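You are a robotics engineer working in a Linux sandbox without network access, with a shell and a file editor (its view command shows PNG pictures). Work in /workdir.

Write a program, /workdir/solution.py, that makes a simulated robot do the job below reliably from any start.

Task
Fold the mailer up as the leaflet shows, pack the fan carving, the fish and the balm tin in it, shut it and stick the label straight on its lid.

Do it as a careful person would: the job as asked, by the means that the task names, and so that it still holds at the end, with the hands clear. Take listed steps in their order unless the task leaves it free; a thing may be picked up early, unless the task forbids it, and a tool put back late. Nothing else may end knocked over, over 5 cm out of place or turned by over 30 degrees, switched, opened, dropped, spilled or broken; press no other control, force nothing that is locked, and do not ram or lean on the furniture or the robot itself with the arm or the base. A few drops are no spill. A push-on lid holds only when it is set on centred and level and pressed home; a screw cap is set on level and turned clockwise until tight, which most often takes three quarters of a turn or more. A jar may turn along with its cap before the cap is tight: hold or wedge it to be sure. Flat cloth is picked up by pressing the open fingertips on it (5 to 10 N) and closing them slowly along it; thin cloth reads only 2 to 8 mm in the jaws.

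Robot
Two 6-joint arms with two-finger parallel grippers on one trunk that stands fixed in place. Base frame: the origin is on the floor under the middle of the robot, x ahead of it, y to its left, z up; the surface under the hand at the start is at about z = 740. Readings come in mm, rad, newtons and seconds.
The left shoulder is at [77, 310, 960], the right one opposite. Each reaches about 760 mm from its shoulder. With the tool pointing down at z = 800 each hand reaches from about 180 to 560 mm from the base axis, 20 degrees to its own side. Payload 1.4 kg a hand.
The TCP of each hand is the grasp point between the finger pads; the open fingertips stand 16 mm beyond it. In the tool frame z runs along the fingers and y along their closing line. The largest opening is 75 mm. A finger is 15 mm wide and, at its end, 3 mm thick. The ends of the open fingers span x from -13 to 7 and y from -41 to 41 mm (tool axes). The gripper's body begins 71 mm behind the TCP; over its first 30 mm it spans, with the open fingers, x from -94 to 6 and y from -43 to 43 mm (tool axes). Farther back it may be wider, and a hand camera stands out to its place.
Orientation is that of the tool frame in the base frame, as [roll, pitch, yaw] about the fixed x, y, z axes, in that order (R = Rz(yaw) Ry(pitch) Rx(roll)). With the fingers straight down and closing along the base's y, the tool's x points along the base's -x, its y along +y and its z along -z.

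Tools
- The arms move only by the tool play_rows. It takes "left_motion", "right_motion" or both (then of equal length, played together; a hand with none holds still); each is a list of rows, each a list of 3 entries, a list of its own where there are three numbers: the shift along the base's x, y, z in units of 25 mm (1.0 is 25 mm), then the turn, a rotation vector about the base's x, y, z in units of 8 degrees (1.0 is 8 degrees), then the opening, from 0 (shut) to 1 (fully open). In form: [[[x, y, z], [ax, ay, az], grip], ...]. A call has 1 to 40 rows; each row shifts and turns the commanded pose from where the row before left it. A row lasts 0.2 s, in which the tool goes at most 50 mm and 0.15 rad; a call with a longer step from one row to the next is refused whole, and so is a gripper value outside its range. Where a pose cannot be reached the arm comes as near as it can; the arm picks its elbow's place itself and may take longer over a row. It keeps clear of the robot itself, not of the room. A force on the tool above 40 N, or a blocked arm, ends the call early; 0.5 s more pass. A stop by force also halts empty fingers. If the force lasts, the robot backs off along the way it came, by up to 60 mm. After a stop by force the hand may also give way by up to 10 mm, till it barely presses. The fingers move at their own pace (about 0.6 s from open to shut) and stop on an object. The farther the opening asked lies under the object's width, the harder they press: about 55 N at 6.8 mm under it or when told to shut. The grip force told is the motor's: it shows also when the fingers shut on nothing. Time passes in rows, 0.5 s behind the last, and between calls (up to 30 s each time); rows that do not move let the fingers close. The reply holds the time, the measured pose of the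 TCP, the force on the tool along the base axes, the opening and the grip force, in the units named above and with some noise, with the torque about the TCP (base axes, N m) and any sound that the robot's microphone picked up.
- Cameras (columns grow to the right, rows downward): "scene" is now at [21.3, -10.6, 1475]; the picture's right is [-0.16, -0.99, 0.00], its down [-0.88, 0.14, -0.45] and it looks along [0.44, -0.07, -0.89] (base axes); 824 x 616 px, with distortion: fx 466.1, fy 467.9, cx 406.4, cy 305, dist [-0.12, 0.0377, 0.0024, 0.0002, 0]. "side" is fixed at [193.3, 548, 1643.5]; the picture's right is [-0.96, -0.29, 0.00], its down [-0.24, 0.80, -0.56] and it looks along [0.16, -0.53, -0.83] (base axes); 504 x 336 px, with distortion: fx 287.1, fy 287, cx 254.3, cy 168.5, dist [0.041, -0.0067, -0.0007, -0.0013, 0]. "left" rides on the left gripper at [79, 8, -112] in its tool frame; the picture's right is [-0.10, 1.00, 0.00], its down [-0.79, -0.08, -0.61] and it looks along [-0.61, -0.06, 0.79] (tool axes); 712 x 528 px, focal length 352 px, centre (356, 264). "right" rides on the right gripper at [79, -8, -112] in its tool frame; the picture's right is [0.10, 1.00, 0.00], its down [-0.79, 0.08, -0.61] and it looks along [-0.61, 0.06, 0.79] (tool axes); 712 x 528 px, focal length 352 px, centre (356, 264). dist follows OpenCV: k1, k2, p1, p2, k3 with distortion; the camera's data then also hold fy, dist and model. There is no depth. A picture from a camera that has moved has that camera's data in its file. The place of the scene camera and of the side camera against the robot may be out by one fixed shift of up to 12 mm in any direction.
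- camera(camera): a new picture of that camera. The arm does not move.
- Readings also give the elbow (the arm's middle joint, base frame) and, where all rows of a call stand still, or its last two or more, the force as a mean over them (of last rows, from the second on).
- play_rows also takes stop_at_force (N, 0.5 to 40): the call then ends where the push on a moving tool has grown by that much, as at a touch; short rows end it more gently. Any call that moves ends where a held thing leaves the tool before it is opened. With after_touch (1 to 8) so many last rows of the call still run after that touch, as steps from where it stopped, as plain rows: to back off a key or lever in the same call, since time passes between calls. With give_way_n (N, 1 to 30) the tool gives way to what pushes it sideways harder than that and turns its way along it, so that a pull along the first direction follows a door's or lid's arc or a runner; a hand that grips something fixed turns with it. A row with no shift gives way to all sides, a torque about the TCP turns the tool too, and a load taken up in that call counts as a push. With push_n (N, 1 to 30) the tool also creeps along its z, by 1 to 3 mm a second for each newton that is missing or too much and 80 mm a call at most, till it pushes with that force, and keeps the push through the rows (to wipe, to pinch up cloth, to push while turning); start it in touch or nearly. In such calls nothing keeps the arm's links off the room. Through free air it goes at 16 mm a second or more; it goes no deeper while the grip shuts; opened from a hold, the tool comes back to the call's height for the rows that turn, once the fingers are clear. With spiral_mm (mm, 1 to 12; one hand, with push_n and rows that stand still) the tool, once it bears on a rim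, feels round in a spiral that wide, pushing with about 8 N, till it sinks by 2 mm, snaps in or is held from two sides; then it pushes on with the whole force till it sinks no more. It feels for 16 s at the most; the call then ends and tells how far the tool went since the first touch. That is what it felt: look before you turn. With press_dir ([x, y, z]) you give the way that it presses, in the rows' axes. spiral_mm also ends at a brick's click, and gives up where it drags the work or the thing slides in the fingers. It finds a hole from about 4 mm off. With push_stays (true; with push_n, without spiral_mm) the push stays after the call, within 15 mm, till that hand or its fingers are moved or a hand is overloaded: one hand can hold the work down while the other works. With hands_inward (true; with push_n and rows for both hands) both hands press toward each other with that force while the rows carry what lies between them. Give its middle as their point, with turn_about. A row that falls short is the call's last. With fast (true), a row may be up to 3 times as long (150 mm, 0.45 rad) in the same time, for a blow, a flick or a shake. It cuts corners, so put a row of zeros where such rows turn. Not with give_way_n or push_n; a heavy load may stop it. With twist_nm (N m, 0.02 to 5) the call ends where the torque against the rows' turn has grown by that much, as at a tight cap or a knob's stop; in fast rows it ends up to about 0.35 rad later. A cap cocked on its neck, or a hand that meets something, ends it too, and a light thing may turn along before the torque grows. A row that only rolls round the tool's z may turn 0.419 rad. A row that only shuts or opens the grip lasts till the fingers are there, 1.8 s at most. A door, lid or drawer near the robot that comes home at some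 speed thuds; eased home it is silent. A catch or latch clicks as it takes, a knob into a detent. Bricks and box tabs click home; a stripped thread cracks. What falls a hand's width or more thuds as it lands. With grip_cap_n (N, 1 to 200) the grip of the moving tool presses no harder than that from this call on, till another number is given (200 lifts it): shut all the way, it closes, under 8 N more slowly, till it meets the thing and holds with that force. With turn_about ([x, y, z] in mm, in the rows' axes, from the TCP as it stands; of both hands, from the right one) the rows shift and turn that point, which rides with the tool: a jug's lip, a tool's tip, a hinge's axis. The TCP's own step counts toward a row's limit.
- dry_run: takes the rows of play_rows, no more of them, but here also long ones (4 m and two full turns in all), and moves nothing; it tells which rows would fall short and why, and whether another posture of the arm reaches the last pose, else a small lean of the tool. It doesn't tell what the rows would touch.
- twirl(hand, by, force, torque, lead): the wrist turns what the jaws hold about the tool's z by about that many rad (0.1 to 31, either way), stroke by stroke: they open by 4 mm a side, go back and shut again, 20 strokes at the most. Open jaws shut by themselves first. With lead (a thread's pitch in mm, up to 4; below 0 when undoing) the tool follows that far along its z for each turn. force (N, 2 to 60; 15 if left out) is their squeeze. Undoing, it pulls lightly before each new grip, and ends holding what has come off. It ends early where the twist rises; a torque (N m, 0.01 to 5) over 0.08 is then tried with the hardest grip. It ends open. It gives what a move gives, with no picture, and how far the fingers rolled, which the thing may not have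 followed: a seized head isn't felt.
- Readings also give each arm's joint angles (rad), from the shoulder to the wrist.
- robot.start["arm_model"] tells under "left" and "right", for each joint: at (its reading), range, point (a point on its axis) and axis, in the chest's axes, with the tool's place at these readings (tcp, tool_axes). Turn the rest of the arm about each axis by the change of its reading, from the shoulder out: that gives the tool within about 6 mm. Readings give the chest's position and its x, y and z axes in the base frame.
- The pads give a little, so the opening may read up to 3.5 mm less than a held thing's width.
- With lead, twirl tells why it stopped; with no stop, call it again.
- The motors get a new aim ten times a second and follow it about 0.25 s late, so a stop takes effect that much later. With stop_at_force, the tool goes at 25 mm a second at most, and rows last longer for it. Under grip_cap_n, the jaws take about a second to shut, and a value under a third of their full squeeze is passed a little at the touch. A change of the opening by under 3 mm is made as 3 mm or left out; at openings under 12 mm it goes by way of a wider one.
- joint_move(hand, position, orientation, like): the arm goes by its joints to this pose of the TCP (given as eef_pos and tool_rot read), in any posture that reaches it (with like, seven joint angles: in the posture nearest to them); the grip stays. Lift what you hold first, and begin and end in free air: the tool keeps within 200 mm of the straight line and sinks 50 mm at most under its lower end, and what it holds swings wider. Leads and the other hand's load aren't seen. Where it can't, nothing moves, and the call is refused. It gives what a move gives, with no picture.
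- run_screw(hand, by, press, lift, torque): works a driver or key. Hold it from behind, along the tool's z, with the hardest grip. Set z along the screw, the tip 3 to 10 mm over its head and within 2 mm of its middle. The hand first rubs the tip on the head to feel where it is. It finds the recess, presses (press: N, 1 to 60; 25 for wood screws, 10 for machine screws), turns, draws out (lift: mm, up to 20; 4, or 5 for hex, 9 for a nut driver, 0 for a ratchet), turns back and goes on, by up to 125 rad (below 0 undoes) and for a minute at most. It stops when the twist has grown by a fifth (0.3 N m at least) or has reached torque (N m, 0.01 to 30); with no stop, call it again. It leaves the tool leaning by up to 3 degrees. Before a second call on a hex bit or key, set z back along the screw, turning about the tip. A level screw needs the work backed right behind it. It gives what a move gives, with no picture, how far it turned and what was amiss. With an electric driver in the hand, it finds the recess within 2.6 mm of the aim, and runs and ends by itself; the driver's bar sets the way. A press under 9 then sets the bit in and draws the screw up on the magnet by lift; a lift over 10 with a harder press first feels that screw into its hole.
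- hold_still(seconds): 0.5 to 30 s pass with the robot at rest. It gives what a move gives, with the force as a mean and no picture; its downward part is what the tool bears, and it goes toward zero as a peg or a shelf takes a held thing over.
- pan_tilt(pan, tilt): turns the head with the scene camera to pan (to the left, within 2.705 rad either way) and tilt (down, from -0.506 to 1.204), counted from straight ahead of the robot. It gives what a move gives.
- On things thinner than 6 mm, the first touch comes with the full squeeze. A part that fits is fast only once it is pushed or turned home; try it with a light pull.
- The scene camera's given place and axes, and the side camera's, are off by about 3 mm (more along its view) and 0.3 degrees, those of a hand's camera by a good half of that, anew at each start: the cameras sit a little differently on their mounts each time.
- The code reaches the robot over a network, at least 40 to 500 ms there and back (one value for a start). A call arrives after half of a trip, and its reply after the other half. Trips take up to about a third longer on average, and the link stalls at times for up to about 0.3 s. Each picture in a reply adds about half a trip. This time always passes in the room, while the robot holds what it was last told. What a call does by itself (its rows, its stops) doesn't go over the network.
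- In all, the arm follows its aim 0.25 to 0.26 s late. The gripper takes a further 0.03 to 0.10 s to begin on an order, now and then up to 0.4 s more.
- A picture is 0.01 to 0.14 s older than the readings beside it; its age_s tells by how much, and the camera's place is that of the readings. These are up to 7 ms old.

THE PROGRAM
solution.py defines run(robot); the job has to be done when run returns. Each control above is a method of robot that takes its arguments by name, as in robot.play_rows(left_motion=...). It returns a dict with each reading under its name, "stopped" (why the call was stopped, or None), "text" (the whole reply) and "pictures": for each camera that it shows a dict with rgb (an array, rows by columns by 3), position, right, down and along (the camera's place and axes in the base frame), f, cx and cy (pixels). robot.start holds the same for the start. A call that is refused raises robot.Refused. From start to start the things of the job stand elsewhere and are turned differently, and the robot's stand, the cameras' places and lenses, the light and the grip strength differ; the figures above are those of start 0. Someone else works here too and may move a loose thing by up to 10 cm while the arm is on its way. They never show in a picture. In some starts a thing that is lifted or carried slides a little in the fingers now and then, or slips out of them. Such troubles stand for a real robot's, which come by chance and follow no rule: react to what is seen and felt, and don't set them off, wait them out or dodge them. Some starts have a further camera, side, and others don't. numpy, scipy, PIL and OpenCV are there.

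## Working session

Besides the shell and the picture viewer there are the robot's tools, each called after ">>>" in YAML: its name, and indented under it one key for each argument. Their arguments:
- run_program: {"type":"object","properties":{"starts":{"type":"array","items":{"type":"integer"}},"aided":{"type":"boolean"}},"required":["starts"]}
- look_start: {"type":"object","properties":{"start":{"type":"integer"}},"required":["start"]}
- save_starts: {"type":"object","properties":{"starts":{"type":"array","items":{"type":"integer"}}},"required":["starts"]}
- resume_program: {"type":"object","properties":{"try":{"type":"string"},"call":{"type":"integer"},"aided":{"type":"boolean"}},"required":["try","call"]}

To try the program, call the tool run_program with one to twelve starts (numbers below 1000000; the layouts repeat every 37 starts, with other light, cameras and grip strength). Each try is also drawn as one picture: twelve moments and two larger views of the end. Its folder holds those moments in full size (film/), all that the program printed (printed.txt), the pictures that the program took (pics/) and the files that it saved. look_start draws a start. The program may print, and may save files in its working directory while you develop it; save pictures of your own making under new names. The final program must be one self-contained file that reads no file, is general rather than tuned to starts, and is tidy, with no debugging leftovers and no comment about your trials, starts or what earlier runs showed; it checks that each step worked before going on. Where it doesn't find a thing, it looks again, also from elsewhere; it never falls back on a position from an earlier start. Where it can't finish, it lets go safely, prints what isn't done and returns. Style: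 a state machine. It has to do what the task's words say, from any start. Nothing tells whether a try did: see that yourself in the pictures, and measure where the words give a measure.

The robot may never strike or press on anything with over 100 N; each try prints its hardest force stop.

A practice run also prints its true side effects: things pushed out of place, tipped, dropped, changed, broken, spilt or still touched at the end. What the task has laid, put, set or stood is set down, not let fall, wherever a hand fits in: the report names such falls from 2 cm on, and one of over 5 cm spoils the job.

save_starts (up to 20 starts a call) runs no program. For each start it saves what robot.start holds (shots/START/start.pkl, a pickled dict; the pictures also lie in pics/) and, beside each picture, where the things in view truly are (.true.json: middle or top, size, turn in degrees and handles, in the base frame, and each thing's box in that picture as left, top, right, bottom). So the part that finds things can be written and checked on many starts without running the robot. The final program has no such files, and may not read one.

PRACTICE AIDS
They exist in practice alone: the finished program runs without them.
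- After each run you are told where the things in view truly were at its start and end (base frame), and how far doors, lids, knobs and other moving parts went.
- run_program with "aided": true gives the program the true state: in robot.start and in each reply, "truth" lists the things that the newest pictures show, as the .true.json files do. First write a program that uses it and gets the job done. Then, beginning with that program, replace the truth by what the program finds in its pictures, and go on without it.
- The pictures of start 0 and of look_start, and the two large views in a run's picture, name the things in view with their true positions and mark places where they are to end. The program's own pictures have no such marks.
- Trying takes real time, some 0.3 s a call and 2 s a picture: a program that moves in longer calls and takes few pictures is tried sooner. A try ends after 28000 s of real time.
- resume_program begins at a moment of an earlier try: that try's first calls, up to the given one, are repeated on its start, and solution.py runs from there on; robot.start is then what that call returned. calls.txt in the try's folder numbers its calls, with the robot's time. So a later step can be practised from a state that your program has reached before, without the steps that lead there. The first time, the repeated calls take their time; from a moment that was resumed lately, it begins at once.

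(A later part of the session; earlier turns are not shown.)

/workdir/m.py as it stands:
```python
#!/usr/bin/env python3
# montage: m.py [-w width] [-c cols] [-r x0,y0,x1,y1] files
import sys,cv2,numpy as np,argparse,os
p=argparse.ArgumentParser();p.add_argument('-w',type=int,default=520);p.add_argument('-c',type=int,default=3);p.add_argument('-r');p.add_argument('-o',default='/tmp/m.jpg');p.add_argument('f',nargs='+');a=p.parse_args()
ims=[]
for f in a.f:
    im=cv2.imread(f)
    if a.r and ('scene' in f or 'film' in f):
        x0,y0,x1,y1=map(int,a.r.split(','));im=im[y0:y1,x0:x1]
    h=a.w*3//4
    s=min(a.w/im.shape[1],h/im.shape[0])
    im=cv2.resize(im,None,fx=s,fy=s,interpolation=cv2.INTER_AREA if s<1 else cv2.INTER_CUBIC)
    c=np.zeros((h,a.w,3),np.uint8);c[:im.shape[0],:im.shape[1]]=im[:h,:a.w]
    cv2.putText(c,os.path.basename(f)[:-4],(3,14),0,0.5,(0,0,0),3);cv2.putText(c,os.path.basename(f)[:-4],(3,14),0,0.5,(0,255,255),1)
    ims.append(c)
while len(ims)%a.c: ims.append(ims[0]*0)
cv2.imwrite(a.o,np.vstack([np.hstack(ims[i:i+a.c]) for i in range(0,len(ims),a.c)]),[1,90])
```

```bash
cd /workdir && cat src/h_job.py
```

```text
# ---------------------------------------------------------------- what the robot knows of the work

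SURVEY = [dict(u=10, w=60, z=130, heading=20, pitch=-10), dict(u=20, w=110, z=110, heading=85),
          dict(u=10, w=70, z=70, heading=100, roll=-20), dict(u=30, w=120, z=80, heading=65, pitch=20),
          dict(u=20, w=110, z=90, heading=40, roll=25), dict(u=10, w=90, z=80, roll=35),
          dict(u=30, w=50, z=70, pitch=15), dict(u=10, w=0, z=70, heading=-30, roll=-10, pitch=-15)]
# For each kind of hinge: the least angle that will do once it is creased, the usual one, and the largest.
CREASED = {'inner': (22, 30, 140), 'ear': (78, 90, 120), 'front': (19, 28, 92), 'back': (0, 41, 60),
           'outer': (19, 30, 70), 'tuck': (52, 68, 110), 'wing': (85, 100, 135), 'lid': (89, 90, 92)}


def side_hinges(hand):
    return [f'{hand.name} {part}' for part in ('outer', 'top', 'inner')]


class Bench:
    """The two hands, and the mailer's place and folds as last seen."""

    def __init__(self, robot):
        self.robot = robot
        self.left, self.right = self.hands = [Hand(robot, name, robot.start) for name in ('left', 'right')]
        self.left.other, self.right.other = self.right, self.left
        self.box = self.lane = self.scene_pose = self.label = None
        self.folds = dict.fromkeys(PANELS, 0.0)

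    def park(self):
        for hand in self.hands:
            hand.park()

    def scene(self):
        view = View(self.robot.camera(camera='scene')['pictures']['scene'])
        if self.scene_pose:
            view.place, view.axes = self.scene_pose
        return view

    def locate_blank(self):
        view = self.scene()
        rough = search_blank(view, self.box, 130, 40, cell=3.0)
        if len(settle_view(view, rough, (8, 4, 3), [30, 30, 0, 0, 0, 5])[0]) < 80:
            raise Failed('the blank is not in sight')
        place, axes = self.scene_pose
        back = axes @ view.axes.T
        self.box = Frame(*(place + back @ (rough.origin - view.place))[:2], rough.yaw + turn_of(back)[2])

    def survey(self, hand):
        """Learn an arm's errors from its camera's pictures of the blank."""
        sightings, misses, before = [], [], self.box
        for stance in SURVEY:
            hand.fly(Frame(np.clip(self.box.x, 310, 380), self.box.y), **stance)
            view = hand.look()
            hide_shut_fingers(view, hand.side)
            carry_view(view, search_blank(view, self.box, 60, 12, blur=2), self.box)
            if len(settle_view(view, self.box, (15, 8, 4, 3), [30, 30, 30, 8, 8, 8])[0]) > 40:
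                sightings.append((view, view.place, view.axes))
                misses = fit_arm(hand, sightings)
        if sum(miss < 5 for miss in misses) < 5:
            raise Failed(f'the {hand.name} hand\'s pictures of the blank do not agree')
        hand.chain.tip = FINGERTIP + np.median([see_fingertips(view) for view, _, _ in sightings], 0)
        hand.fly(self.box, u=0, w=80, z=50, gap=8)
        hand.chain.tip[2] += touch_down(hand, CARD) - CARD + 0.5
        hand.sweep([dict(z=20), dict(z=160, w=100)])
        hand.park()
        self.locate_blank()
        if not self.box.near(before, 2, 1):
            raise Failed('the blank has moved')

    def locate(self, *hands):
        """Find the mailer anew; the stances of the given hands, which are at it, go along. Gives the sight of it."""
        edges = Edges(self.scene(), self.box)
        edges.locate(self.folds)
        self.box = edges.frame
        for hand in hands:
            if not hand.frame.near(self.box, 25, 10):
                raise Failed('the mailer has moved')
            hand.frame = self.box
        return edges

    def measure(self, *groups, hand=None):
        """Find the mailer and the angles of some groups of hinges, with the help of a hand's camera if given."""
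        sights = [self.locate()]
        if hand:
            sights.append(Edges(hand.look(), self.box, 3))
            sights[1].search(self.folds, 4, 0.7, 1.2)
        self.fit(sights, groups)

    def fit(self, sights, groups, reluctance=0.5):
        for names in groups:
            choices = {name: [self.folds[name], *np.arange(0, CREASED[name.split()[-1]][2], 1.5 * len(names)**2)]
                       for name in names}
            self.folds.update(fit_hinges(sights, self.folds, choices, reluctance))

    def overviews(self):
        """Sights of the mailer with the hands clear: from the scene camera, then from each hand's camera."""
        yield Edges(self.scene(), self.box)
        for hand in self.hands:
            hand.fly(Frame(0, self.lane), u=370, w=260, z=220, heading=90, pitch=30, gap=0 if hand.has_label else 74)
            view = hand.look()
            hand.park()
            yield Edges(view, self.box)

    def reassess(self, doubtful):
        """Find the mailer by the panels that are not in doubt, then the angles of the doubtful hinges."""
        for edges in self.overviews():
            with suppress(Failed):
                edges.locate({**self.folds, **dict.fromkeys(doubtful, np.nan)})
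                self.fit([edges], [doubtful], reluctance=7)
            with suppress(Failed):
                edges.locate(self.folds)
                self.box = edges.frame
                return
        raise Failed('the mailer is not in sight')

    def creased(self, name):
        return self.folds[name] >= CREASED[name.split()[-1]][0]

    def until_creased(self, name, tries, hand=None):
        """Give out tries till a hinge is seen to stay folded far enough."""
        for attempt in tries:
            if self.creased(name):
                return
            yield attempt
            self.folds[name] = CREASED[name.split()[-1]][1]
            self.measure([name], hand=hand)
        if not self.creased(name):
            raise Failed(f'the {name} hinge does not stay folded')

    def seek(self, hand, name, ground, swing):
        """Look for a thing on a hand's side with the scene camera, then with that hand's camera."""
        region = Frame(450, self.lane + 200 * hand.side)
        spot = see_thing(self.scene(), name, region, ground, 330, swing)
        for w, heading in (330, 0), (240, 25), (400, -15):
            if spot is None:
                hand.fly(Frame(0, self.lane), u=290, w=w, z=200, heading=heading, gap=74)
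                spot = see_thing(hand.look(), name, region, ground, 330, swing)
        return spot

    def pitch_by_label(self, hand):
        """How far a hand at the blank's side has to lean back to stay clear of the label's free end."""
        if hand is self.left or self.label is None:
            return 0
        return np.clip((112 - self.box.local(self.label.origin)[0]) / 2.5, 0, 14)

    def slide_box(self, x, y):
        """Take the box by its left side to a place, and keep hold of it."""
        hold_side(self.left, self.box)
        self.box = Frame(x, y)
        self.left.carry(self.box)

    def bring_box(self, x, y):
        if not self.box.near(Frame(x, y), 18, 5):
            self.slide_box(x, y)
            leave_side(self.left)
            self.locate()

    def locked(self, hand):
        return self.folds[hand.name + ' outer'] > 83

    def check_side(self, hand, pressed=True):
        """Tells whether a side that was rolled in is seen to stay so; notes its angles if it has sprung open."""
        outer, top, inner = side_hinges(hand)
        edges = self.locate()
        sprung = {**self.folds, outer: 50, top: 30, inner: 75}
        choices = {outer: np.arange(35 if pressed else 8, 70, 3), inner: np.arange(50, 105, 5)}
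        sprung.update(fit_hinges([edges], sprung, choices))
        if not pressed or edges.score(sprung) > edges.score(self.folds) + 9:
            self.folds.update({outer: sprung[outer], top: 0, inner: sprung[top] + sprung[inner]})
        return self.locked(hand)

    def doubt_left_side(self):
        """See whether the left side has come open and let the walls fall."""
        edges = Edges(self.scene(), self.box)
        unrolled = {'front': 52, 'back': 37, 'left outer': 50, 'left top': 0, 'left inner': 100}
        self.folds = max(self.folds, {**self.folds, **unrolled}, key=lambda folds: edges.find(folds)[0])

    def spring_back(self):
        """Note the angles to which the flaps return when no hand holds them."""
        limits = {'right wing': 100} if self.locked(self.left) else {'front': 52, 'back': 37}
        self.folds.update({name: min(self.folds[name], limit) for name, limit in limits.items()})
        for hand in self.hands:
            if not self.locked(hand):
                self.folds[hand.name + ' inner'] += self.folds[hand.name + ' top']
                self.folds[hand.name + ' top'] = 0

    def crease_inner_wall(self, hand):
        for force in self.until_creased(hand.name + ' inner', (15, 18, 12) * 2, hand):
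            start_side(hand, self.box, force, self.pitch_by_label(hand))

    def fold_side(self, hand):
        outer, top, inner = side_hinges(hand)
        for _ in range(3):
            for _ in self.until_creased(outer, range(3)):
                self.crease_inner_wall(hand)
                if lift_side(hand, self.box, self.folds[outer], self.folds[inner]):
                    self.folds[inner] = min(self.folds[inner], 20 + self.folds[inner] / 2)
                else:
                    self.measure([inner], hand=hand)
            roll_side(hand, self.box, self.folds[outer], self.folds[inner])
            self.folds.update({outer: 90, top: 85, inner: 95})
            if self.check_side(hand, lock_side(hand)):
                return
        raise Failed(f'the {hand.name} side does not lock')


# ---------------------------------------------------------------- the state machine

# The hinges whose angles are in doubt when a state breaks off.
AT_STAKE = {'raise_back': ['back'], 'raise_front': ['back'], 'pin_ears': ['back'], 'crease_tuck': ['tuck'],
            'lock_left_side': ['left outer', 'left inner'], 'lock_right_side': ['right outer', 'right inner'],
            'shut_lid': ['lid', 'tuck']}


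class Job(Bench):
    """The states of the job. Each does one step, checks it, and gives the state that follows."""

    def __init__(self, robot):
        super().__init__(robot)
        self.packed, self.labelled, self.setbacks, self.broken_off = set(), False, 0, None

    def advance(self, state):
        try:
            return state()
        except (Failed, self.robot.Refused) as trouble:
            print(f'Setback in {state.__name__}: {trouble}')
            self.setbacks += 1
            if state != self.recover:
                self.broken_off = state.__name__
            return self.recover if self.setbacks < 12 else self.finish

    def find_blank(self):
        """Find the blank, and take the scene camera's sight of it as the measure of all places."""
        self.park()
        for pan, tilt in (-0.1, 1.08), (-0.4, 1.0), (0.3, 1.0):
            self.robot.pan_tilt(pan=pan, tilt=tilt)
            view = self.scene()
            self.box = search_blank(view, Frame(350, 400 * pan), 240, 60, cell=3.0)
            if len(settle_view(view, self.box, (8, 4, 3), [30, 30, 8, 0.3, 0.3, 5])[0]) > 110:
                self.scene_pose, self.lane = (view.place, view.axes), self.box.y
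                return self.survey_arms
        raise Failed('the blank is not in sight')

    def survey_arms(self):
        for hand in self.hands:
            if not hand.surveyed:
                self.survey(hand)
                hand.surveyed = True
        self.label = self.seek(self.right, 'label', FEEDER, 45)
        self.park()
        return self.square_blank

    def square_blank(self):
        """Lay the blank square to the robot, where both hands reach all its flaps."""
        goal = Frame(np.clip(self.box.x, 303, 345), self.lane + 5)
        for _ in range(4):
            if not self.box.near(goal, 15, 5):
                drag(self.hands, self.box, goal)
                self.box = goal
                self.locate()
        if not self.box.near(goal, 30, 10):
            raise Failed('the blank does not slide')
        return self.crease_flaps

    def crease_flaps(self):
        """Crease the inner wall and the ears of each side while the other hand holds the blank down."""
        for hand in self.right, self.left:
            holder = hand.other
            inner, front, back = (f'{hand.name} {flap}' for flap in ('inner', 'front ear', 'back ear'))
            if all(map(self.creased, (inner, front, back))):
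                continue
            hand.fly(self.box, u=0, w=200, z=110)
            holder.fly(self.box, u=-15, w=48, z=90, heading=85, pitch=30, gap=74)
            press_down(holder, 20, (0, -4))
            self.locate()
            self.crease_inner_wall(hand)
            for _ in self.until_creased(front, range(4), hand):
                crease_ear(hand, self.box, -84, self.folds[front])
            hand.go(u=0, w=170, z=105, pitch=0)
            holder.sweep([dict(push=NO_PUSH), dict(z=20), dict(u=45)])
            press_down(holder, 20, (0, -4))
            self.locate()
            for _ in self.until_creased(back, range(4), hand):
                crease_ear(hand, self.box, 88, self.folds[back])
            holder.sweep([dict(push=NO_PUSH), dict(z=90), dict(w=120), dict(w=180, z=130, heading=20, pitch=0)])
        return self.raise_back

    def raise_back(self):
        """Lift the back wall by its left ear, and hand it over to the right hand."""
        left, right, wall = self.left, self.right, self.folds['back']
        self.locate()
        grip_back_ear(left, self.box, wall, max(6, wall - 30))
        turn_back_wall(left, (wall, 0), (max(wall, 20), 2))
        self.box = Frame(np.clip(self.box.x, 345, 374), self.lane + 10)
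        left.carry(self.box)
        turn_back_wall(left, (max(wall, 20), 2), (42, 1))
        self.folds['back'] = 41
        self.locate()
        grip_back_ear(right, self.box, 41, 3)
        leave_back_ear(left)
        self.box = Frame(378, self.lane + 20)
        right.carry(self.box)
        right.sweep([dict(push=(5, 0, 0))] * 4 + [dict(push=NO_PUSH)])
        return self.raise_front

    def raise_front(self):
        self.locate()
        self.left.fly(self.box, u=-102, w=60, z=100, heading=90, pitch=16, gap=30)
        if self.folds['front']:
            self.measure(['front'], hand=self.left)
        for _ in self.until_creased('front', range(3), self.left):
            tip_box(self.right)
        self.right.go(push=(-2, 0, -8), speed=3, **on_back_ear(45, 7))
        self.folds['back'] = 45
        self.locate(self.left)
        raise_front_wall(self.left, self.folds['front'])
        self.folds['front'] = 88
        return self.pin_ears

    def pin_ears(self):
        """Take both right ears in the right hand, which so holds the front and the back wall upright."""
        left, right = self.left, self.right
        self.locate(right)
        right.go(push=NO_PUSH)
        for heading in -0.2, -1.5, 1.3, -0.8, 0.5, -2.2, 2, -1.2, 0:
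            turn_back_wall(right, (self.folds['back'], 0), (70, 0))
            self.folds['back'] = 89
            if pin_front_ear(right, heading):
                left.go(gap=24, settle=2)
                self.measure(['front'], hand=left)
                if self.folds['front'] > 85:
                    break
                left.go(gap=0)
            release_back_wall(right)
            self.folds.update(front=88, back=37)
            self.locate(right)
            right.go(settle=1)
            pinch(right, 'back ear')
        else:
            raise Failed('the front ear does not go between the fingers')
        left.go(gap=40)
        left.sweep([dict(z=110), dict(w=150, z=130, gap=0)])
        self.fit([self.locate()], [['front']], reluctance=7)
        if self.folds['front'] < 80:
            raise Failed('the front wall does not stand')
        return self.lock_left_side

    def lock_left_side(self):
        self.fold_side(self.left)
        self.folds.update(front=89.5, back=89.5)
        self.right.go(gap=16, push=NO_PUSH)
        self.right.sweep([dict(u=20, z=90, pitch=42), dict(u=-15, w=200, z=150, pitch=12)])
        return self.lock_right_side

    def lock_right_side(self):
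        if not self.check_side(self.left):
            raise Failed('the left side has come open')
        self.slide_box(378, self.lane + 90)
        self.left.go(push=(0, 0, -10))
        self.locate()
        self.fold_side(self.right)
        self.right.park()
        leave_side(self.left)
        return self.pack

    def pack(self):
        if not self.check_side(self.right):
            raise Failed('the right side has come open')
        self.bring_box(350, max(self.lane + 20, -110))
        self.park()
        spots = {name: self.seek(self.left, name, BOARD, 180) for name in GOODS if name not in self.packed}
        for name, spot in spots.items():
            if spot is None:
                raise Failed(f'the {name} is not in sight')
            if not self.holds(spot):
                self.fetch(name, spot)
            self.packed.add(name)
        return self.check_packing

    def holds(self, spot):
        return all(np.abs(self.box.local(spot.origin)[:2]) < (HALF_DEPTH, EAR_HINGE))

    def fetch(self, name, spot):
        """Take a thing that was seen at a frame, after a closer look, and lay it in the box."""
        hand = self.left
        for _ in range(4):
            flip = (spot.yaw + 25) % 180 - 25 - spot.yaw
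            hold = GOODS[name][1] * cos(flip)
            hover(hand, name, spot.moved(0, 0, flip))
            seen = see_thing(hand.look(), name, spot, BOARD, 120, 20)
            if seen and seen.near(spot, 25, 15):
                straddle(hand, seen.moved(0, 0, flip), hold)
                spot, seen = seen, see_thing(hand.look(), name, seen, BOARD, 120, 20) or seen
                if seen.near(spot, 12, 10):
                    pick(hand, name)
                    self.locate()
                    return lay(hand, name, self.box, hold)
            if seen is None:
                break
            spot = seen
        raise Failed(f'the {name} is not where it was')

    def check_packing(self):
        self.park()
        view = self.locate().view
        for name in GOODS:
            spot = see_thing(view, name, self.box.moved(80, 150, 0), CARD, 330, 180)
            if spot and not self.holds(spot):
                self.packed.remove(name)
                raise Failed(f'the {name} is not in the box')
        self.bring_box(352, np.clip(self.lane + 60, -45, 20))
        return self.crease_tuck

    def crease_tuck(self):
        """Crease the tuck flap while the left hand holds the lid."""
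        left, right = self.left, self.right
        hold_lid(left, self.box)
        left.go(push=(-2, 0, -5))
        self.locate()
        for _ in self.until_creased('tuck', range(3)):
            if self.folds['tuck'] < 25:
                start_tuck(right, self.box)
                self.folds['tuck'] = 35
                self.locate()
            fold_tuck(right, self.box, 0, 127, w=16, force=6)
            right.go(settle=5)
            leave_tuck(right)
        return self.crease_wings

    def crease_wings(self):
        """Crease the right wing, and hold the lid by it for the left one."""
        left, right = self.left, self.right
        fold_wing(right, self.box)
        self.folds['right wing'] = 175
        right.go(push=(-1, 0, -9))
        if not left.parked:
            left.go(gap=30, push=NO_PUSH)
            left.go(w=190, z=165)
        self.locate()
        fold_wing(left, self.box)
        left.go(settle=3)
        for hand in self.hands:
            leave_wing(hand)
            self.folds[hand.name + ' wing'] = CREASED['wing'][1]
        self.locate()
        return self.shut_lid

    def shut_lid(self):
        right, lid = self.right, self.folds['lid']
        if lid < 60:
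            fold_tuck(right, self.box, lid, 110, w=5, force=3)
            lower_lid(right, lid)
        for w in 5, -20, 25, 5:
            if right.parked:
                right.fly(self.box, u=-10, w=w, z=170, heading=90, pitch=42, gap=70, finger=OUTER)
            press_lid(right)
            self.park()
            self.folds.update(lid=90, tuck=90)
            self.measure(['lid'])
            if self.creased('lid'):
                return self.fetch_label
            if self.folds['lid'] < 60:
                break
        raise Failed('the lid does not stay shut')

    def fetch_label(self):
        right = self.right
        label = self.seek(right, 'label', FEEDER, 45)
        if label is None:
            raise Failed('the label is not in sight')
        if self.holds(label):
            reach_label(self.left, label)
            return self.press_label
        right.fly(label, u=-70, w=0, z=120, heading=90, roll=-55, gap=16)
        label = see_label_closely(right.look(), label)
        if label is None:
            raise Failed('the label is not where it was')
        take_label(right, label)
        return self.stick_label

    def stick_label(self):
        """See how the label hangs in the fingers, and lay it straight on the lid."""
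        left, right = self.left, self.right
        self.locate()
        spot = self.box.moved(*LABEL_PLACE)
        right.fly(spot, u=-15, w=0, z=165, heading=90, roll=-60)
        hanging = spot.moved(12, 0, 0).sloped(146, 33)
        label = (see_thing(self.scene(), 'label', hanging, 0, 20, 20)
                 or see_thing(right.look(), 'label', hanging, 0, 20, 20))
        if label is None:
            right.has_label = False
            raise Failed('the label is not in the fingers')
        lay_label(right, spot.moved(0, 0, hanging.yaw - label.yaw).moved(0, -hanging.local(label.origin)[1], 0))
        reach_label(left, spot)
        free_label(right)
        right.park()
        return self.press_label

    def press_label(self):
        rub_label(self.left)
        self.park()
        label = see_thing(self.locate().view, 'label', self.box, LID_TOP, 70, 30)
        if label is None:
            raise Failed('the label is not on the lid')
        self.labelled = label.near(self.box.moved(*LABEL_PLACE), 20, 8)
        return self.finish

    def recover(self):
        """Clear the hands, see how far the mailer is folded, and go on from there."""
        for hand in self.hands:
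            if not hand.parked:
                let_go(hand)
        self.park()
        if not self.scene_pose:
            return self.find_blank
        if not self.right.surveyed:
            self.locate_blank()
            return self.survey_arms
        if self.locked(self.left) and self.broken_off.startswith('lock'):
            self.doubt_left_side()
        self.spring_back()
        self.reassess(AT_STAKE.get(self.broken_off, []))
        self.spring_back()
        if not self.locked(self.left):
            return self.square_blank if self.broken_off in ('square_blank', 'crease_flaps') else self.raise_back
        for done, state in ((self.locked(self.right), self.lock_right_side), (len(self.packed) == len(GOODS), self.pack),
                            (self.folds['tuck'] > 25, self.check_packing), (self.creased('right wing'), self.crease_tuck),
                            (self.creased('left wing'), self.crease_wings), (self.creased('lid'), self.shut_lid)):
            if not done:
                return state
        return self.stick_label if self.right.has_label else self.fetch_label

    def finish(self):
        for hand in self.hands:
            if not hand.parked:
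                with suppress(Failed, self.robot.Refused):
                    let_go(hand)
                    hand.park()
        steps = {'folding the mailer': all(map(self.locked, self.hands)),
                 **{f'packing the {name}': name in self.packed for name in GOODS},
                 'shutting the lid': self.creased('lid'), 'sticking the label on straight': self.labelled}
        undone = [step for step, done in steps.items() if not done]
        print('Not done: ' + ', '.join(undone) if undone else 'The mailer is packed, shut and labelled.')


def run(robot):
    job = Job(robot)
    state = job.find_blank
    while state:
        state = job.advance(state)
```

```bash
cd /workdir && ./m.py -w 600 -c 3 runs/089_start122/pics/{608_scene,611_left,614_left,617_left,743_left,825_left}.png && cat src/e_sight.py
```

```text
def make_edges(spacing=8):
    """Points on the mailer's edges and hinges, their steps along them and their panels; each panel's borders."""
    points, steps, owners, borders = [], [], [], []
    for index, (name, (_, _, _, outline)) in enumerate(PANELS.items()):
        corners = np.array(outline, float)
        ways = np.roll(corners, -1, 0) - corners
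        for corner, way in zip(corners, ways):
            count = int(np.linalg.norm(way) / spacing + 0.5)
            for point in corner + way * (np.arange(count)[:, None] + 0.5) / count:
                if all(parent != name or point @ out < hinge - 0.5 for parent, out, hinge, _ in PANELS.values()):
                    points.append([*point, 0])
                    steps.append([*way / count, 0])
                    owners.append(index)
        outward = unit(ways[:, ::-1] * [1, -1])
        outward *= np.sign(((corners - corners.mean(0)) * outward).sum(1))[:, None]
        borders.append(np.resize(np.c_[outward, (corners * outward).sum(1)], (8, 3)))
    return np.array(points), np.array(steps), np.array(owners), np.array(borders).transpose(0, 2, 1)


EDGE_POINTS, EDGE_STEPS, EDGE_PANELS, BORDERS = make_edges()
WAYS = 12


def visible_edges(frame, angles, eye):
    """The edge points, with their steps, that the mailer does not hide from an eye. A NaN angle drops a flap."""
    axes, origins = map(np.array, zip(*list(fold(frame, angles).values())[1:]))
    points = np.einsum('nij,nj->ni', axes[EDGE_PANELS], EDGE_POINTS) + origins[EDGE_PANELS]
    steps = np.einsum('nij,nj->ni', axes[EDGE_PANELS], EDGE_STEPS)
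    local, rays = (points - origins[:, None]) @ axes, unit(eye - points) @ axes
    reach = -local[..., 2] / (rays[..., 2] + 1e-9)
    crossing = local[..., :2] + rays[..., :2] * reach[..., None]
    shown = ~((crossing @ BORDERS[:, :2] < BORDERS[:, 2:]).all(2) & (reach > 2)).any(0)
    shown &= np.isfinite(points[:, 0])
    return points[shown], steps[shown]


def warmth(rgb):
    """How much redder than blue colours are; card and wood are warm, the arms are not."""
    logs = np.log(rgb.astype(np.float32) + 4)
    return logs[..., 0] - logs[..., 2]


class Edges:
    """For each pixel of a view and each direction: how much speaks for an edge or a crease of the card there."""

    def __init__(self, view, frame, shrink=1):
        self.view, self.frame, self.shrink = view, frame, shrink
        rgb = cv2.resize(view.rgb.astype(np.float32), None, None, 1 / shrink, 1 / shrink, cv2.INTER_AREA)
        shade = shade_of(rgb)
        card_warmth, card_shade = [np.nanpercentile(view.plan(image, frame.moved(60, 0, 0), 170, 8, 0), 65)
                                   for image in (warmth(view.rgb), view.shade)]
        warm = cv2.GaussianBlur(warmth(rgb), (0, 0), 1) > card_warmth - 0.3
        gripper = cv2.erode(np.float32(~warm & (shade < card_shade)), np.ones((2, 2)))
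        warm = cv2.dilate(np.float32(warm), np.ones((5, 5))) * (1 - cv2.dilate(gripper, np.ones((8, 8)), anchor=(3, 3)))
        rows, columns = np.mgrid[-6:7, -6:7]
        energies = []
        for angle in np.arange(WAYS) * 180 / WAYS:
            along, across = columns * cos(angle) + rows * sin(angle), rows * cos(angle) - columns * sin(angle)
            bell = np.exp(-across**2 / 2 - along**2 / 14)
            step, line = across * bell, (np.average(across**2, weights=bell) - across**2) * bell
            energies.append(sum(cv2.filter2D(shade, -1, 2 * kernel / np.abs(kernel).sum())**2
                                for kernel in (step, line)))
        floor = 0.025**2 + 0.6 * np.mean(energies, 0)
        self.maps = np.concatenate([
            (np.minimum(energy / (floor + 1.6 * cv2.GaussianBlur(energy, (0, 0), 2.5)), 1) - 0.25) * warm
            for energy in energies])
        self.size = np.array(shade.shape[::-1])

    def pixels(self, points):
        return (self.view.project(points) + 0.5) / self.shrink - 0.5

    def sample(self, angles):
        """The visible edge points, their directions in the picture and their weights."""
        points, steps = visible_edges(self.frame, angles, self.view.place)
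        pixels = self.pixels(points)
        strides = self.pixels(points + steps) - pixels
        lengths, directions = np.linalg.norm(strides, axis=1), unit(strides)
        one, other = cKDTree(pixels).query_pairs(5, output_type='ndarray').T
        apart = pixels[one] - pixels[other]
        along = (apart * directions[one]).sum(1)
        overlap = (np.exp((along**2 - (apart**2).sum(1)) / 4) * (1 - np.abs(along) / 5)
                   * (directions[one] * directions[other]).sum(1)**8)
        lengths = np.minimum(lengths / 5, 1)
        crowd = lengths + sum(np.bincount(a, overlap * lengths[b], len(points)) for a, b in ((one, other), (other, one)))
        ways = np.rint(np.arctan2(strides[:, 1], strides[:, 0]) / np.pi * WAYS) % WAYS
        return points, ways, lengths / np.maximum(crowd, 1)

    def support(self, pixels, ways):
        """The evidence at pixels, given as one row for each edge point."""
        inside = ((pixels > 1) & (pixels < self.size - 2)).all(2)
        rows = pixels[..., 1] + (ways * self.size[1])[:, None].astype(np.float32)
        return inside * cv2.remap(self.maps, pixels[..., 0], rows, cv2.INTER_LINEAR)

    def score(self, angles):
        points, ways, weights = self.sample(angles)
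        return weights @ self.support(self.pixels(points)[:, None].astype(np.float32), ways)[:, 0]

    def search(self, angles, reach, cell, swing):
        """Move the frame to the best fit within reach and swing; give the share of the edges that agree."""
        frame, best = self.frame, -np.inf
        points, ways, weights = self.sample(angles)
        shifts = np.arange(-reach, reach + cell / 2, cell)
        shifts = np.stack(np.meshgrid(shifts, shifts, [1]), -1).reshape(-1, 3).astype(np.float32)
        for yaw in np.linspace(-swing, swing, 2 * int(swing / cell * 2.5) + 1):
            turned = frame.moved(0, 0, yaw).world(frame.local(points))
            pixels = self.pixels(turned)
            slopes = [self.pixels(turned + axis) - pixels for axis in frame.axes.T[:2]]
            support = self.support(shifts @ np.stack([*slopes, pixels], 1).astype(np.float32), ways)
            scores = weights @ support
            top = scores.argmax()
            if scores[top] > best:
                best, seen = scores[top], weights @ (support[:, top] != 0)
                self.frame = frame.moved(*shifts[top, :2].tolist(), yaw)
        return best / (seen + 20)

    def refine(self, angles):
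        """Fit the frame closely, letting the walls stand a little off their angles; give the share that agrees."""
        eased = dict(angles)
        for step in 1.5, 1, 0.5:
            for name in angles:
                if angles[name] > 10 and not name.endswith(('ear', 'top')):
                    eased.update(fit_hinges([self], eased, {name: eased[name] + step * np.arange(-4, 5)}))
            share = self.search(eased, 4 * step, 0.5 * step, step)
        return share

    def find(self, angles):
        """How well the mailer is seen near the frame, or else farther off, and where."""
        finds = []
        for reach, cell, swing, enough in (18, 1.5, 5, 0.4), (3, 1.5, 1, 0.31), (120, 3, 33, 0):
            edges = copy(self)
            edges.search(angles, reach, cell, swing)
            finds.append((edges.refine(angles), edges.frame))
            if any(share > enough for share, _ in finds):
                break
        return max(finds, key=lambda find: find[0])

    def locate(self, angles):
        share, frame = self.find(angles)
        if share < 0.2:
            raise Failed('the mailer is not in sight')
        self.frame = frame


def fit_hinges(sights, angles, choices, reluctance=0.5):
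    """The angles of some hinges, out of the choices for each, that agree best with the sights."""
    def merit(trial):
        change = sum(abs(angle - angles[name]) for name, angle in trial.items())
        return sum(edges.score({**angles, **trial}) for edges in sights) - min(change / 10, reluctance)

    return max((dict(zip(choices, values)) for values in product(*choices.values())), key=merit)


# ---------------------------------------------------------------- the goods and the label

BOARD, FEEDER = 9.0, 75.0
# Each thing's tint against that of the table, the height of its outline, and that outline.
LOOKS = {
    'fan carving': ((0.11, -0.13, -0.95), 15, [(-27, 0), (-10, 48), (4, 43), (16, 31), (24, 16), (27, 0),
                                               (24, -16), (16, -31), (4, -43), (-10, -48)]),
    'fish': ((0.39, 0.2, -0.3), 9, [(0, -46), (11, -36), (17, -15), (13, 5), (6, 21), (14, 40), (14, 46),
                                    (-14, 46), (-14, 40), (-6, 21), (-13, 5), (-17, -15), (-11, -36)]),
    'balm tin': ((-0.58, -0.05, -0.85), 16, [(22 * cos(angle), 22 * sin(angle)) for angle in range(0, 360, 15)]),
    'label': ((-0.15, -0.25, 0.3), 0, [(-45, -30), (-45, 30), (45, 30), (45, -30)])}


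def tints(view, near):
    """Redness, yellowness and shade of each pixel, against those of the table round a frame."""
    logs = np.log(cv2.GaussianBlur(view.rgb.astype(np.float32), (0, 0), 0.7) + 4)
    image = np.dstack([logs[..., :2] - logs[..., 1:], logs[..., :2].mean(2)])
    table = view.plan(image, Frame(near.x, near.y), 200, 5, 0).reshape(-1, 3)
    table = table[table[:, :2].sum(1) > np.nanpercentile(table[:, :2].sum(1), 80) - 0.2]
    return image - np.median(table[table[:, 2] >= np.median(table[:, 2])], 0)


def match_thing(view, name, near, ground, reach, swing):
    """How well a thing on a ground is seen within reach and swing of a frame, and its frame."""
    tint, height, outline = LOOKS[name]
    swing = 0 if name == 'balm tin' else swing
    likeness = 1 / (1 + (((tints(view, near) - tint) / (0.14, 0.13, 0.55))**2).sum(2)**2).astype(np.float32)
    for cell, step in (2, 5), (0.5, 0.5):
        rim, span = int(68 / cell), int(reach / cell)
        plan = np.nan_to_num(view.plan(likeness, near, (rim + span) * cell, cell, ground + height), nan=0.3)
        finds = []
        for yaw in np.arange(-swing, swing + 0.1, step):
            corners = (np.array(outline) @ turn([0, 0, yaw])[:2, :2].T / cell + rim)[:, ::-1]
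            shape = cv2.fillPoly(np.zeros((2 * rim + 1,) * 2, np.float32), [np.int32(corners * 16)], 1, shift=4)
            kernel = np.subtract(*[cv2.GaussianBlur(shape, (0, 0), blur / cell) for blur in (1.5, 5)])
            _, score, _, (column, row) = cv2.minMaxLoc(cv2.matchTemplate(plan, kernel, cv2.TM_CCORR))
            finds.append((score / kernel.clip(0).sum(), (row - span) * cell, (column - span) * cell, yaw))
        score, *change = max(finds)
        near, reach, swing = near.moved(*change), 4, min(swing, 5)
    return score, near


def see_thing(view, name, near, ground, reach, swing):
    """The frame of a thing, or None where it is not seen."""
    score, frame = match_thing(view, name, near, ground, reach, swing)
    return frame if score > (0.45 if name == 'label' else 0.22) else None


def see_label_closely(view, near):
    """The label's frame in a hand's picture, raised by as much as its size there shows the hand to hang too low."""
    rise = max(np.arange(-9, 17, 1.5), key=lambda rise: match_thing(view, 'label', near, FEEDER + rise, 40, 10)[0])
    label = see_thing(view, 'label', near, FEEDER + rise, 40, 10)
    return label and label.sloped(rise, 0)
```

View /tmp/m.jpg

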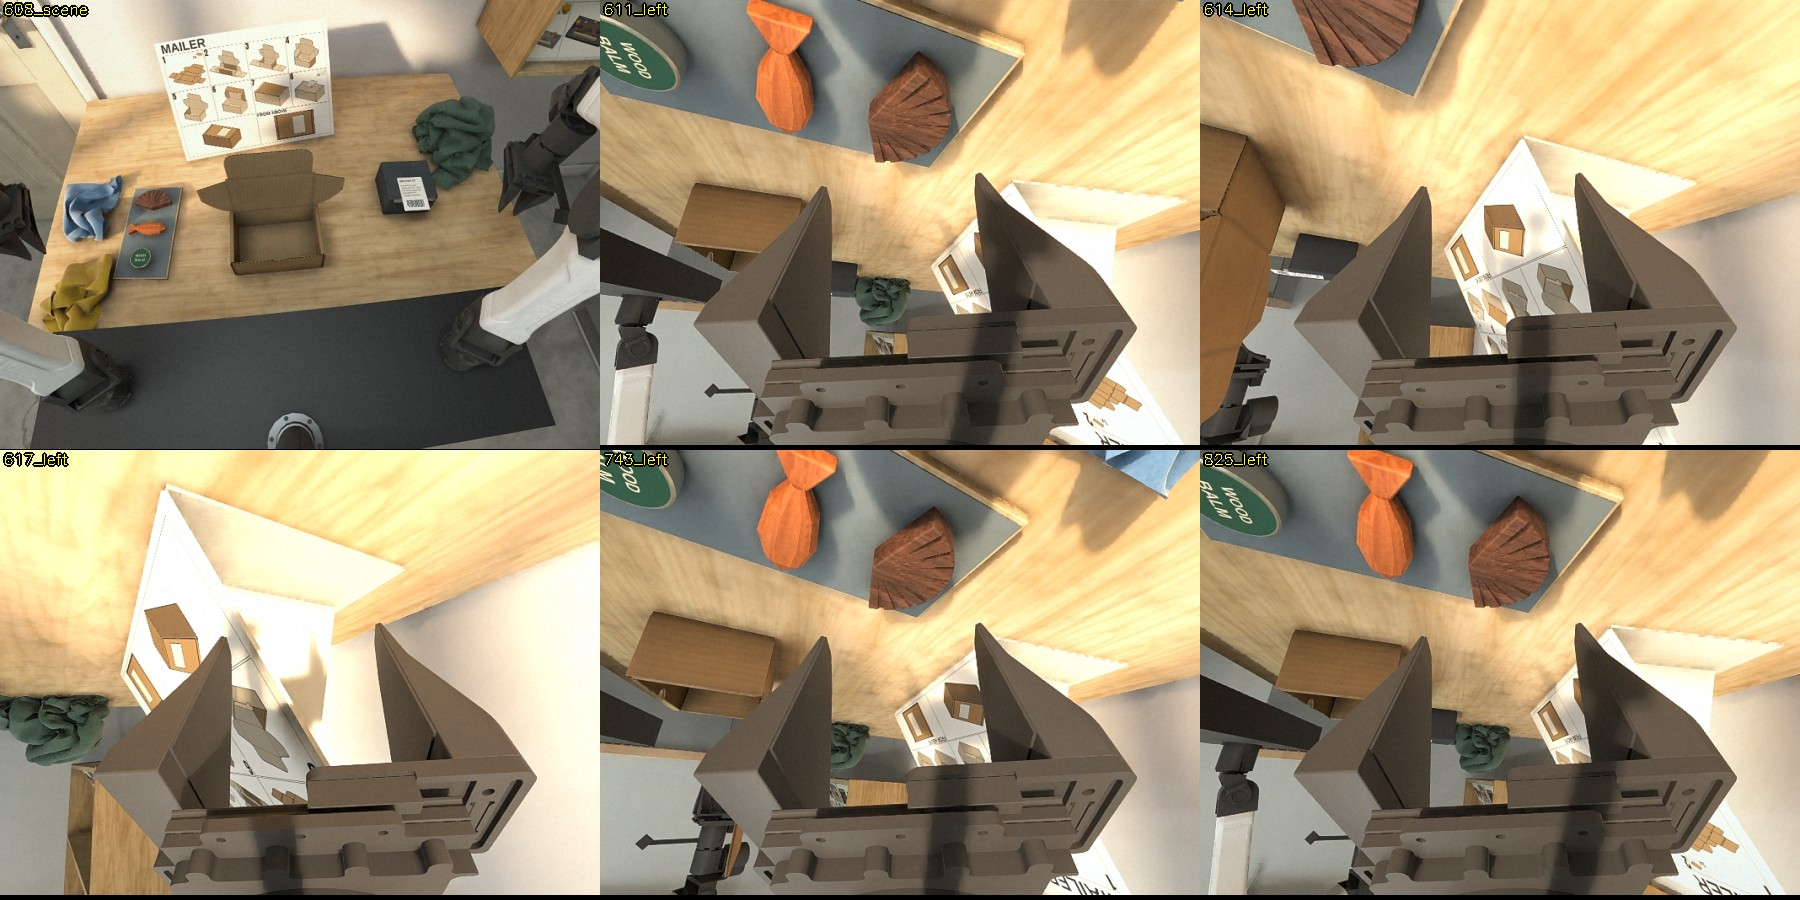

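```bash
cd /workdir && cat src/a_geom.py src/c_flat.py && ls dev && cat runs/089_start122/pics/611_left.json
```

```text
"""Fold a roll-end mailer, pack three goods in it, shut it and label it.

Lengths are in mm, angles in degrees, forces in newtons. Heights count from the table top.
The mailer's frame has its origin in the middle of its floor, u toward the lid, v to the left.
"""
import re
from contextlib import suppress
from copy import copy
from itertools import product

import cv2
import numpy as np
from scipy.optimize import least_squares
from scipy.spatial import cKDTree
from scipy.spatial.transform import Rotation
from scipy.special import erf

TABLE = 740.0
CARD = 2.8


class Failed(Exception):
    """A step did not have its effect."""


# ---------------------------------------------------------------- geometry

def turn(vector):
    """Rotation matrix of a rotation vector in degrees."""
    return cv2.Rodrigues(np.radians(np.asarray(vector, float)))[0]


def turn_of(matrix):
    """Rotation vector in degrees of a rotation matrix."""
    return np.degrees(Rotation.from_matrix(matrix).as_rotvec())


def sin(angle):
    return np.sin(np.radians(angle))


def cos(angle):
    return np.cos(np.radians(angle))


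def unit(vectors):
    return vectors / (np.linalg.norm(vectors, axis=-1, keepdims=True) + 1e-12)


def shade_of(rgb):
    return np.log(rgb[..., :2].astype(np.float32).mean(-1) + 8)


class Frame:
    """A place and a turn on the table."""

    def __init__(self, x=0.0, y=0.0, yaw=0.0):
        self.x, self.y, self.yaw = x, y, yaw
        self.origin = np.array([x, y, TABLE])
        self.axes = turn([0, 0, yaw])

    def world(self, points):
        return np.asarray(points, float) @ self.axes.T + self.origin

    def local(self, points):
        return (np.asarray(points, float) - self.origin) @ self.axes

    def moved(self, du, dv, dyaw):
        frame = Frame(*self.world([du, dv, 0])[:2], self.yaw + dyaw)
        frame.origin, frame.axes = self.world([du, dv, 0]), self.axes @ turn([0, 0, dyaw])
        return frame

    def toward(self, other, share):
        return Frame(*[a + (b - a) * share for a, b in zip((self.x, self.y, self.yaw), (other.x, other.y, other.yaw))])

    def sloped(self, height, angle):
        """This frame raised off the table, with u running downhill."""
        frame = copy(self)
        frame.origin, frame.axes = self.world([0, 0, height]), self.axes @ turn([0, angle, 0])
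        return frame

    def near(self, other, distance, angle):
        return np.linalg.norm(self.origin - other.origin) < distance and abs(self.yaw - other.yaw) < angle


class View:
    """A picture with its camera."""

    def __init__(self, picture):
        self.rgb = picture['rgb']
        self.place = np.array(picture['position'], float)
        left, _, right = np.linalg.svd(np.c_[picture['right'], picture['down'], picture['along']])
        self.axes = left @ right
        self.lens = np.array([[picture['f'], 0, picture['cx']],
                              [0, picture.get('fy', picture['f']), picture['cy']], [0, 0, 1.0]])
        self.dist = np.array(picture.get('dist', np.zeros(5)), float)
        self.shade = shade_of(self.rgb)

    def project(self, points):
        seen = (np.asarray(points, float) - self.place) @ self.axes
        depth = np.maximum(seen[..., 2], 1e-3)
        x, y = seen[..., 0] / depth, seen[..., 1] / depth
        k1, k2, p1, p2, k3 = self.dist
        r = np.minimum(x * x + y * y, 4)
        radial = 1 + r * (k1 + r * (k2 + r * k3))
        bent = np.stack([x * radial + 2 * p1 * x * y + p2 * (r + 2 * x * x),
                         y * radial + p1 * (r + 2 * y * y) + 2 * p2 * x * y], -1)
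        return bent * self.lens[[0, 1], [0, 1]] + self.lens[:2, 2]

    def read(self, image, points):
        """Values of a float image at points in space; NaN outside the picture."""
        pixels = np.clip(self.project(points), -1e4, 1e4).astype(np.float32)
        flat = pixels.reshape(len(pixels), -1, 2)
        values = cv2.remap(image, flat[..., 0], flat[..., 1], cv2.INTER_LINEAR,
                           borderValue=(np.nan,) * 4)
        return values.reshape(pixels.shape[:-1] + image.shape[2:])

    def plan(self, image, frame, half, cell, height):
        """The image laid on a level square round a frame: rows run along u, columns along v."""
        steps = np.arange(-half, half + cell / 2, cell)
        grid = np.stack(np.meshgrid(steps, steps, [height], indexing='ij'), -1)[:, :, 0]
        return self.read(image, frame.world(grid))


# ---------------------------------------------------------------- the flat blank

OUTLINE = [(322, 0), (322, 63), (319.3, 73), (312, 80.3), (302, 83), (255, 83), (255, 88),
           (247.3, 88), (225, 150.8), (187.5, 150.8), (165, 135), (149, 118), (140.3, 103),
           (137, 88.5), (133, 95), (129.5, 129.5), (116, 152.5), (63, 152.5), (63, 173), (59, 173),
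           (56.5, 250), (-56.5, 250), (-59, 173), (-63, 173), (-63, 152.5), (-116, 152.5),
           (-129.5, 129.5), (-132, 96), (-134.5, 96), (-134.5, 12)]
CREASES = [((61.5, 0), (61.5, 92)), ((-61.5, 0), (-61.5, 92)), ((134.6, 0), (134.6, 84)),
           ((254.4, 0), (254.4, 80)), ((-15, 98.2), (15, 98.2)), ((68, 95), (128, 95)),
           ((-68, 95), (-128, 95)), ((142, 87.3), (244, 87.3))]


def blank_marks(spacing=12):
    """Points on the blank's outline and creases, their normals, and which are creases."""
    marks = []
    for crease, lines in enumerate((zip(OUTLINE, OUTLINE[1:]), CREASES)):
        for start, end in np.array(list(lines), float):
            along = unit(end - start)
            count = int(np.linalg.norm(end - start) / spacing + 0.3)
            for index in range(count):
                u, v = start + (end - start) * (index + 0.5) / count
                if not (v > 249 and 16 < abs(u) < 49):
                    marks += [(u, v * side, CARD, along[1], -along[0] * side, 0, crease)
                              for side in (1, -1)]
    marks = np.array(marks)
    return marks[:, :3], marks[:, 3:6], marks[:, 6] > 0


MARKS, NORMALS, IS_CREASE = blank_marks()


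def search_blank(view, near, reach, swing, cell=2.0, blur=1.2):
    """The frame, within reach and swing of another, where the blank's outline fits best."""
    rim, span = int(350 / cell), int(reach / cell)
    plan = cv2.GaussianBlur(view.plan(view.shade, near, (rim + span) * cell, cell, CARD), (0, 0), blur)
    slope = np.nan_to_num(np.stack(np.gradient(plan)))
    slope /= np.hypot(*slope) + 0.02
    best = -np.inf, None
    for yaw in np.arange(-swing, swing + 0.1, 1.0):
        axes = turn([0, 0, yaw])
        cells = np.rint(MARKS[~IS_CREASE] @ axes.T / cell).astype(int) + rim
        score = np.zeros((2 * span + 1,) * 2, np.float32)
        for (row, column, _), (du, dv, _) in zip(cells, (NORMALS[~IS_CREASE] @ axes.T).tolist()):
            patch = slope[:, row:row + 2 * span + 1, column:column + 2 * span + 1]
            score += du * patch[0] + dv * patch[1]
        if score.max() > best[0]:
            row, column = np.unravel_index(score.argmax(), score.shape)
            best = score.max(), near.moved((row - span) * cell, (column - span) * cell, yaw)
    return best[1]


def match_marks(view, frame, reach):
    """Marks of the blank found within reach: their places, their pixels, their normals there."""
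    points, normals = frame.world(MARKS), NORMALS @ frame.axes.T
    alongs = np.cross([0, 0, 1], normals)
    sight = view.place - points
    rim_seen = np.maximum((sight * normals).sum(1) / sight[:, 2] * CARD, 0)
    window, across = np.arange(-6, 6.1, 0.5), np.arange(-reach - 6, reach + 6.1, 0.5)
    strips = (points[:, None, None] + across[:, None, None] * normals[:, None, None]
              + np.linspace(-5, 5, 9)[:, None] * alongs[:, None, None])
    profiles = view.read(view.shade, strips).mean(2)
    pixels = view.project(points)
    crossing = unit(view.project(points + alongs) - pixels)[:, ::-1] * [1, -1]
    scale = np.abs(((view.project(points + normals) - pixels) * crossing).sum(1))
    usable = np.isfinite(profiles).all(1) & (sight @ view.axes[:, 2] < -20) & (scale > 0.33)
    found, shifts = [], []
    for index in np.flatnonzero(usable):
        blur = 1.27 / scale[index]
        if IS_CREASE[index]:
            model = -0.12 * np.exp(-window**2 / (8 + blur**2))
        else:
            model = 0.5 * erf((window - rim_seen[index]) / blur) - 0.4 * erf(window / blur)
        model -= model.mean()
        cuts = np.lib.stride_tricks.sliding_window_view(profiles[index], len(window))
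        cuts = cuts - cuts.mean(1, keepdims=True)
        fit = cuts @ unit(model) / np.sqrt((cuts**2).sum(1) + 0.1 * model @ model)
        top = fit.argmax()
        if fit[top] > 0.55 and 0 < top < len(fit) - 1:
            before, peak, after = fit[top - 1:top + 2]
            found.append(index)
            shifts.append((top + 0.5 * (before - after) / (before - 2 * peak + after)) / 2 - reach)
    seen = points[found] + normals[found] * np.array(shifts)[:, None]
    return points[found], view.project(seen), crossing[found]


def mark_errors(view, matches):
    points, pixels, crossing = matches
    return ((view.project(points) - pixels) * crossing).sum(1)


def settle_view(view, frame, reaches, looseness):
    """Move a view's camera until it sees the blank at the frame; give the marks that agree."""
    place, axes, change = view.place, view.axes, np.zeros(6)

    def errors(change, matches):
        shift, spin = np.split(change * looseness, 2)
        view.place = frame.origin + shift + turn([0, 0, spin[2]]) @ (place - frame.origin)
        view.axes = turn(spin) @ axes
        return np.r_[mark_errors(view, matches), change * 0.5]

    for reach in reaches:
        matches = match_marks(view, frame, reach)
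        for loss, scale in ('soft_l1', 0.5), ('cauchy', reach / 6):
            change = least_squares(errors, change, loss=loss, f_scale=scale, args=(matches,)).x
        agree = np.abs(errors(change, matches)[:-6]) < 1
    return [part[agree] for part in matches]


def carry_view(view, seen, true):
    """Move a view's camera along the table so that what it saw at one frame lies at another."""
    view.place, view.axes = true.world(seen.local(view.place)), true.axes @ seen.axes.T @ view.axes


def see_fingertips(view):
    """How far, in tool axes, the shut fingertips lie beside the place that the camera's data give them."""
    place, axes = view.mount
    corner = (FINGERTIP + [FINGERTIP_HALF_WIDTH, 0, 0] - place) @ axes
    expected = (view.lens @ corner / corner[2])[:2]
    column, row = np.rint(expected).astype(int) - 20
    patch = view.rgb[row:row + 45, column:column + 41, :2].mean(2)
    dark = patch < (np.median(patch[:10]) + np.median(patch[-3:, 17:24])) / 2
    top = len(dark) - np.argmax(dark[::-1].sum(1) < 6)
    seen = column + np.nonzero(dark[top:top + 4])[1].mean(), row + top
    return axes[:, :2] @ (seen - expected) * corner[2] / view.lens[0, 0]


def hide_shut_fingers(view, side):
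    outline = np.array([(354, 203), (375, 245), (455, 345), (460, 385), (522, 385), (522, 528),
                        (150, 528), (150, 398), (240, 398), (255, 325), (335, 245)])
    outline = (outline - (356, 264)) * (-side, 1) * view.lens[0, 0] / 352 + view.lens[:2, 2]
    mask = cv2.fillPoly(np.zeros(view.shade.shape, np.uint8), [outline.astype(np.int32)], 1)
    view.shade[cv2.dilate(mask, np.ones((17, 17))) > 0] = np.nan


def fit_arm(hand, sightings):
    """Set the arm's joint offsets and base shift so that its camera's sightings agree."""
    chain = hand.chain

    def errors(values):
        chain.offsets, chain.shift = values[:6], values[6:]
        misses = [values / [3, 3, 3, 5, 5, 6, 15, 15, 10]]
        for view, place, axes in sightings:
            hand.place_view(view)
            ahead = [0, 0, 170]
            misses += [view.place + view.axes @ ahead - place - axes @ ahead,
                       3 * turn_of(view.axes @ axes.T)]
        return np.concatenate(misses)

    result = least_squares(errors, np.r_[chain.offsets, chain.shift], loss='soft_l1')
    return np.linalg.norm(errors(result.x)[9:].reshape(-1, 6), axis=1)

bot1.py
bot2.py
cam.py
data.py
debug.py
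e1.py
e2.py
e3.py
fake.py
flat.py
full.py
kin.py
lib0.py
off.py
p1.py
reach.py
replay.py
tipforce.py
v1.py
v2.py
v3.py
v4.py
v5.py
v6.py
v7.py
v8.py
v9.py
w1.py
w2.py
w3.py
x1.py
x2.py
x3.py
x4.py
x5.py
x6.py
x7.py
x8.py
{"position": [470.3, 471.1, 889.2], "right": [0.9817, 0.187, -0.0372], "down": [0.0937, -0.3033, 0.9483], "along": [0.166, -0.9344, -0.3153], "f": 352.0, "cx": 356.0, "cy": 264.0, "age_s": 0.078}
```

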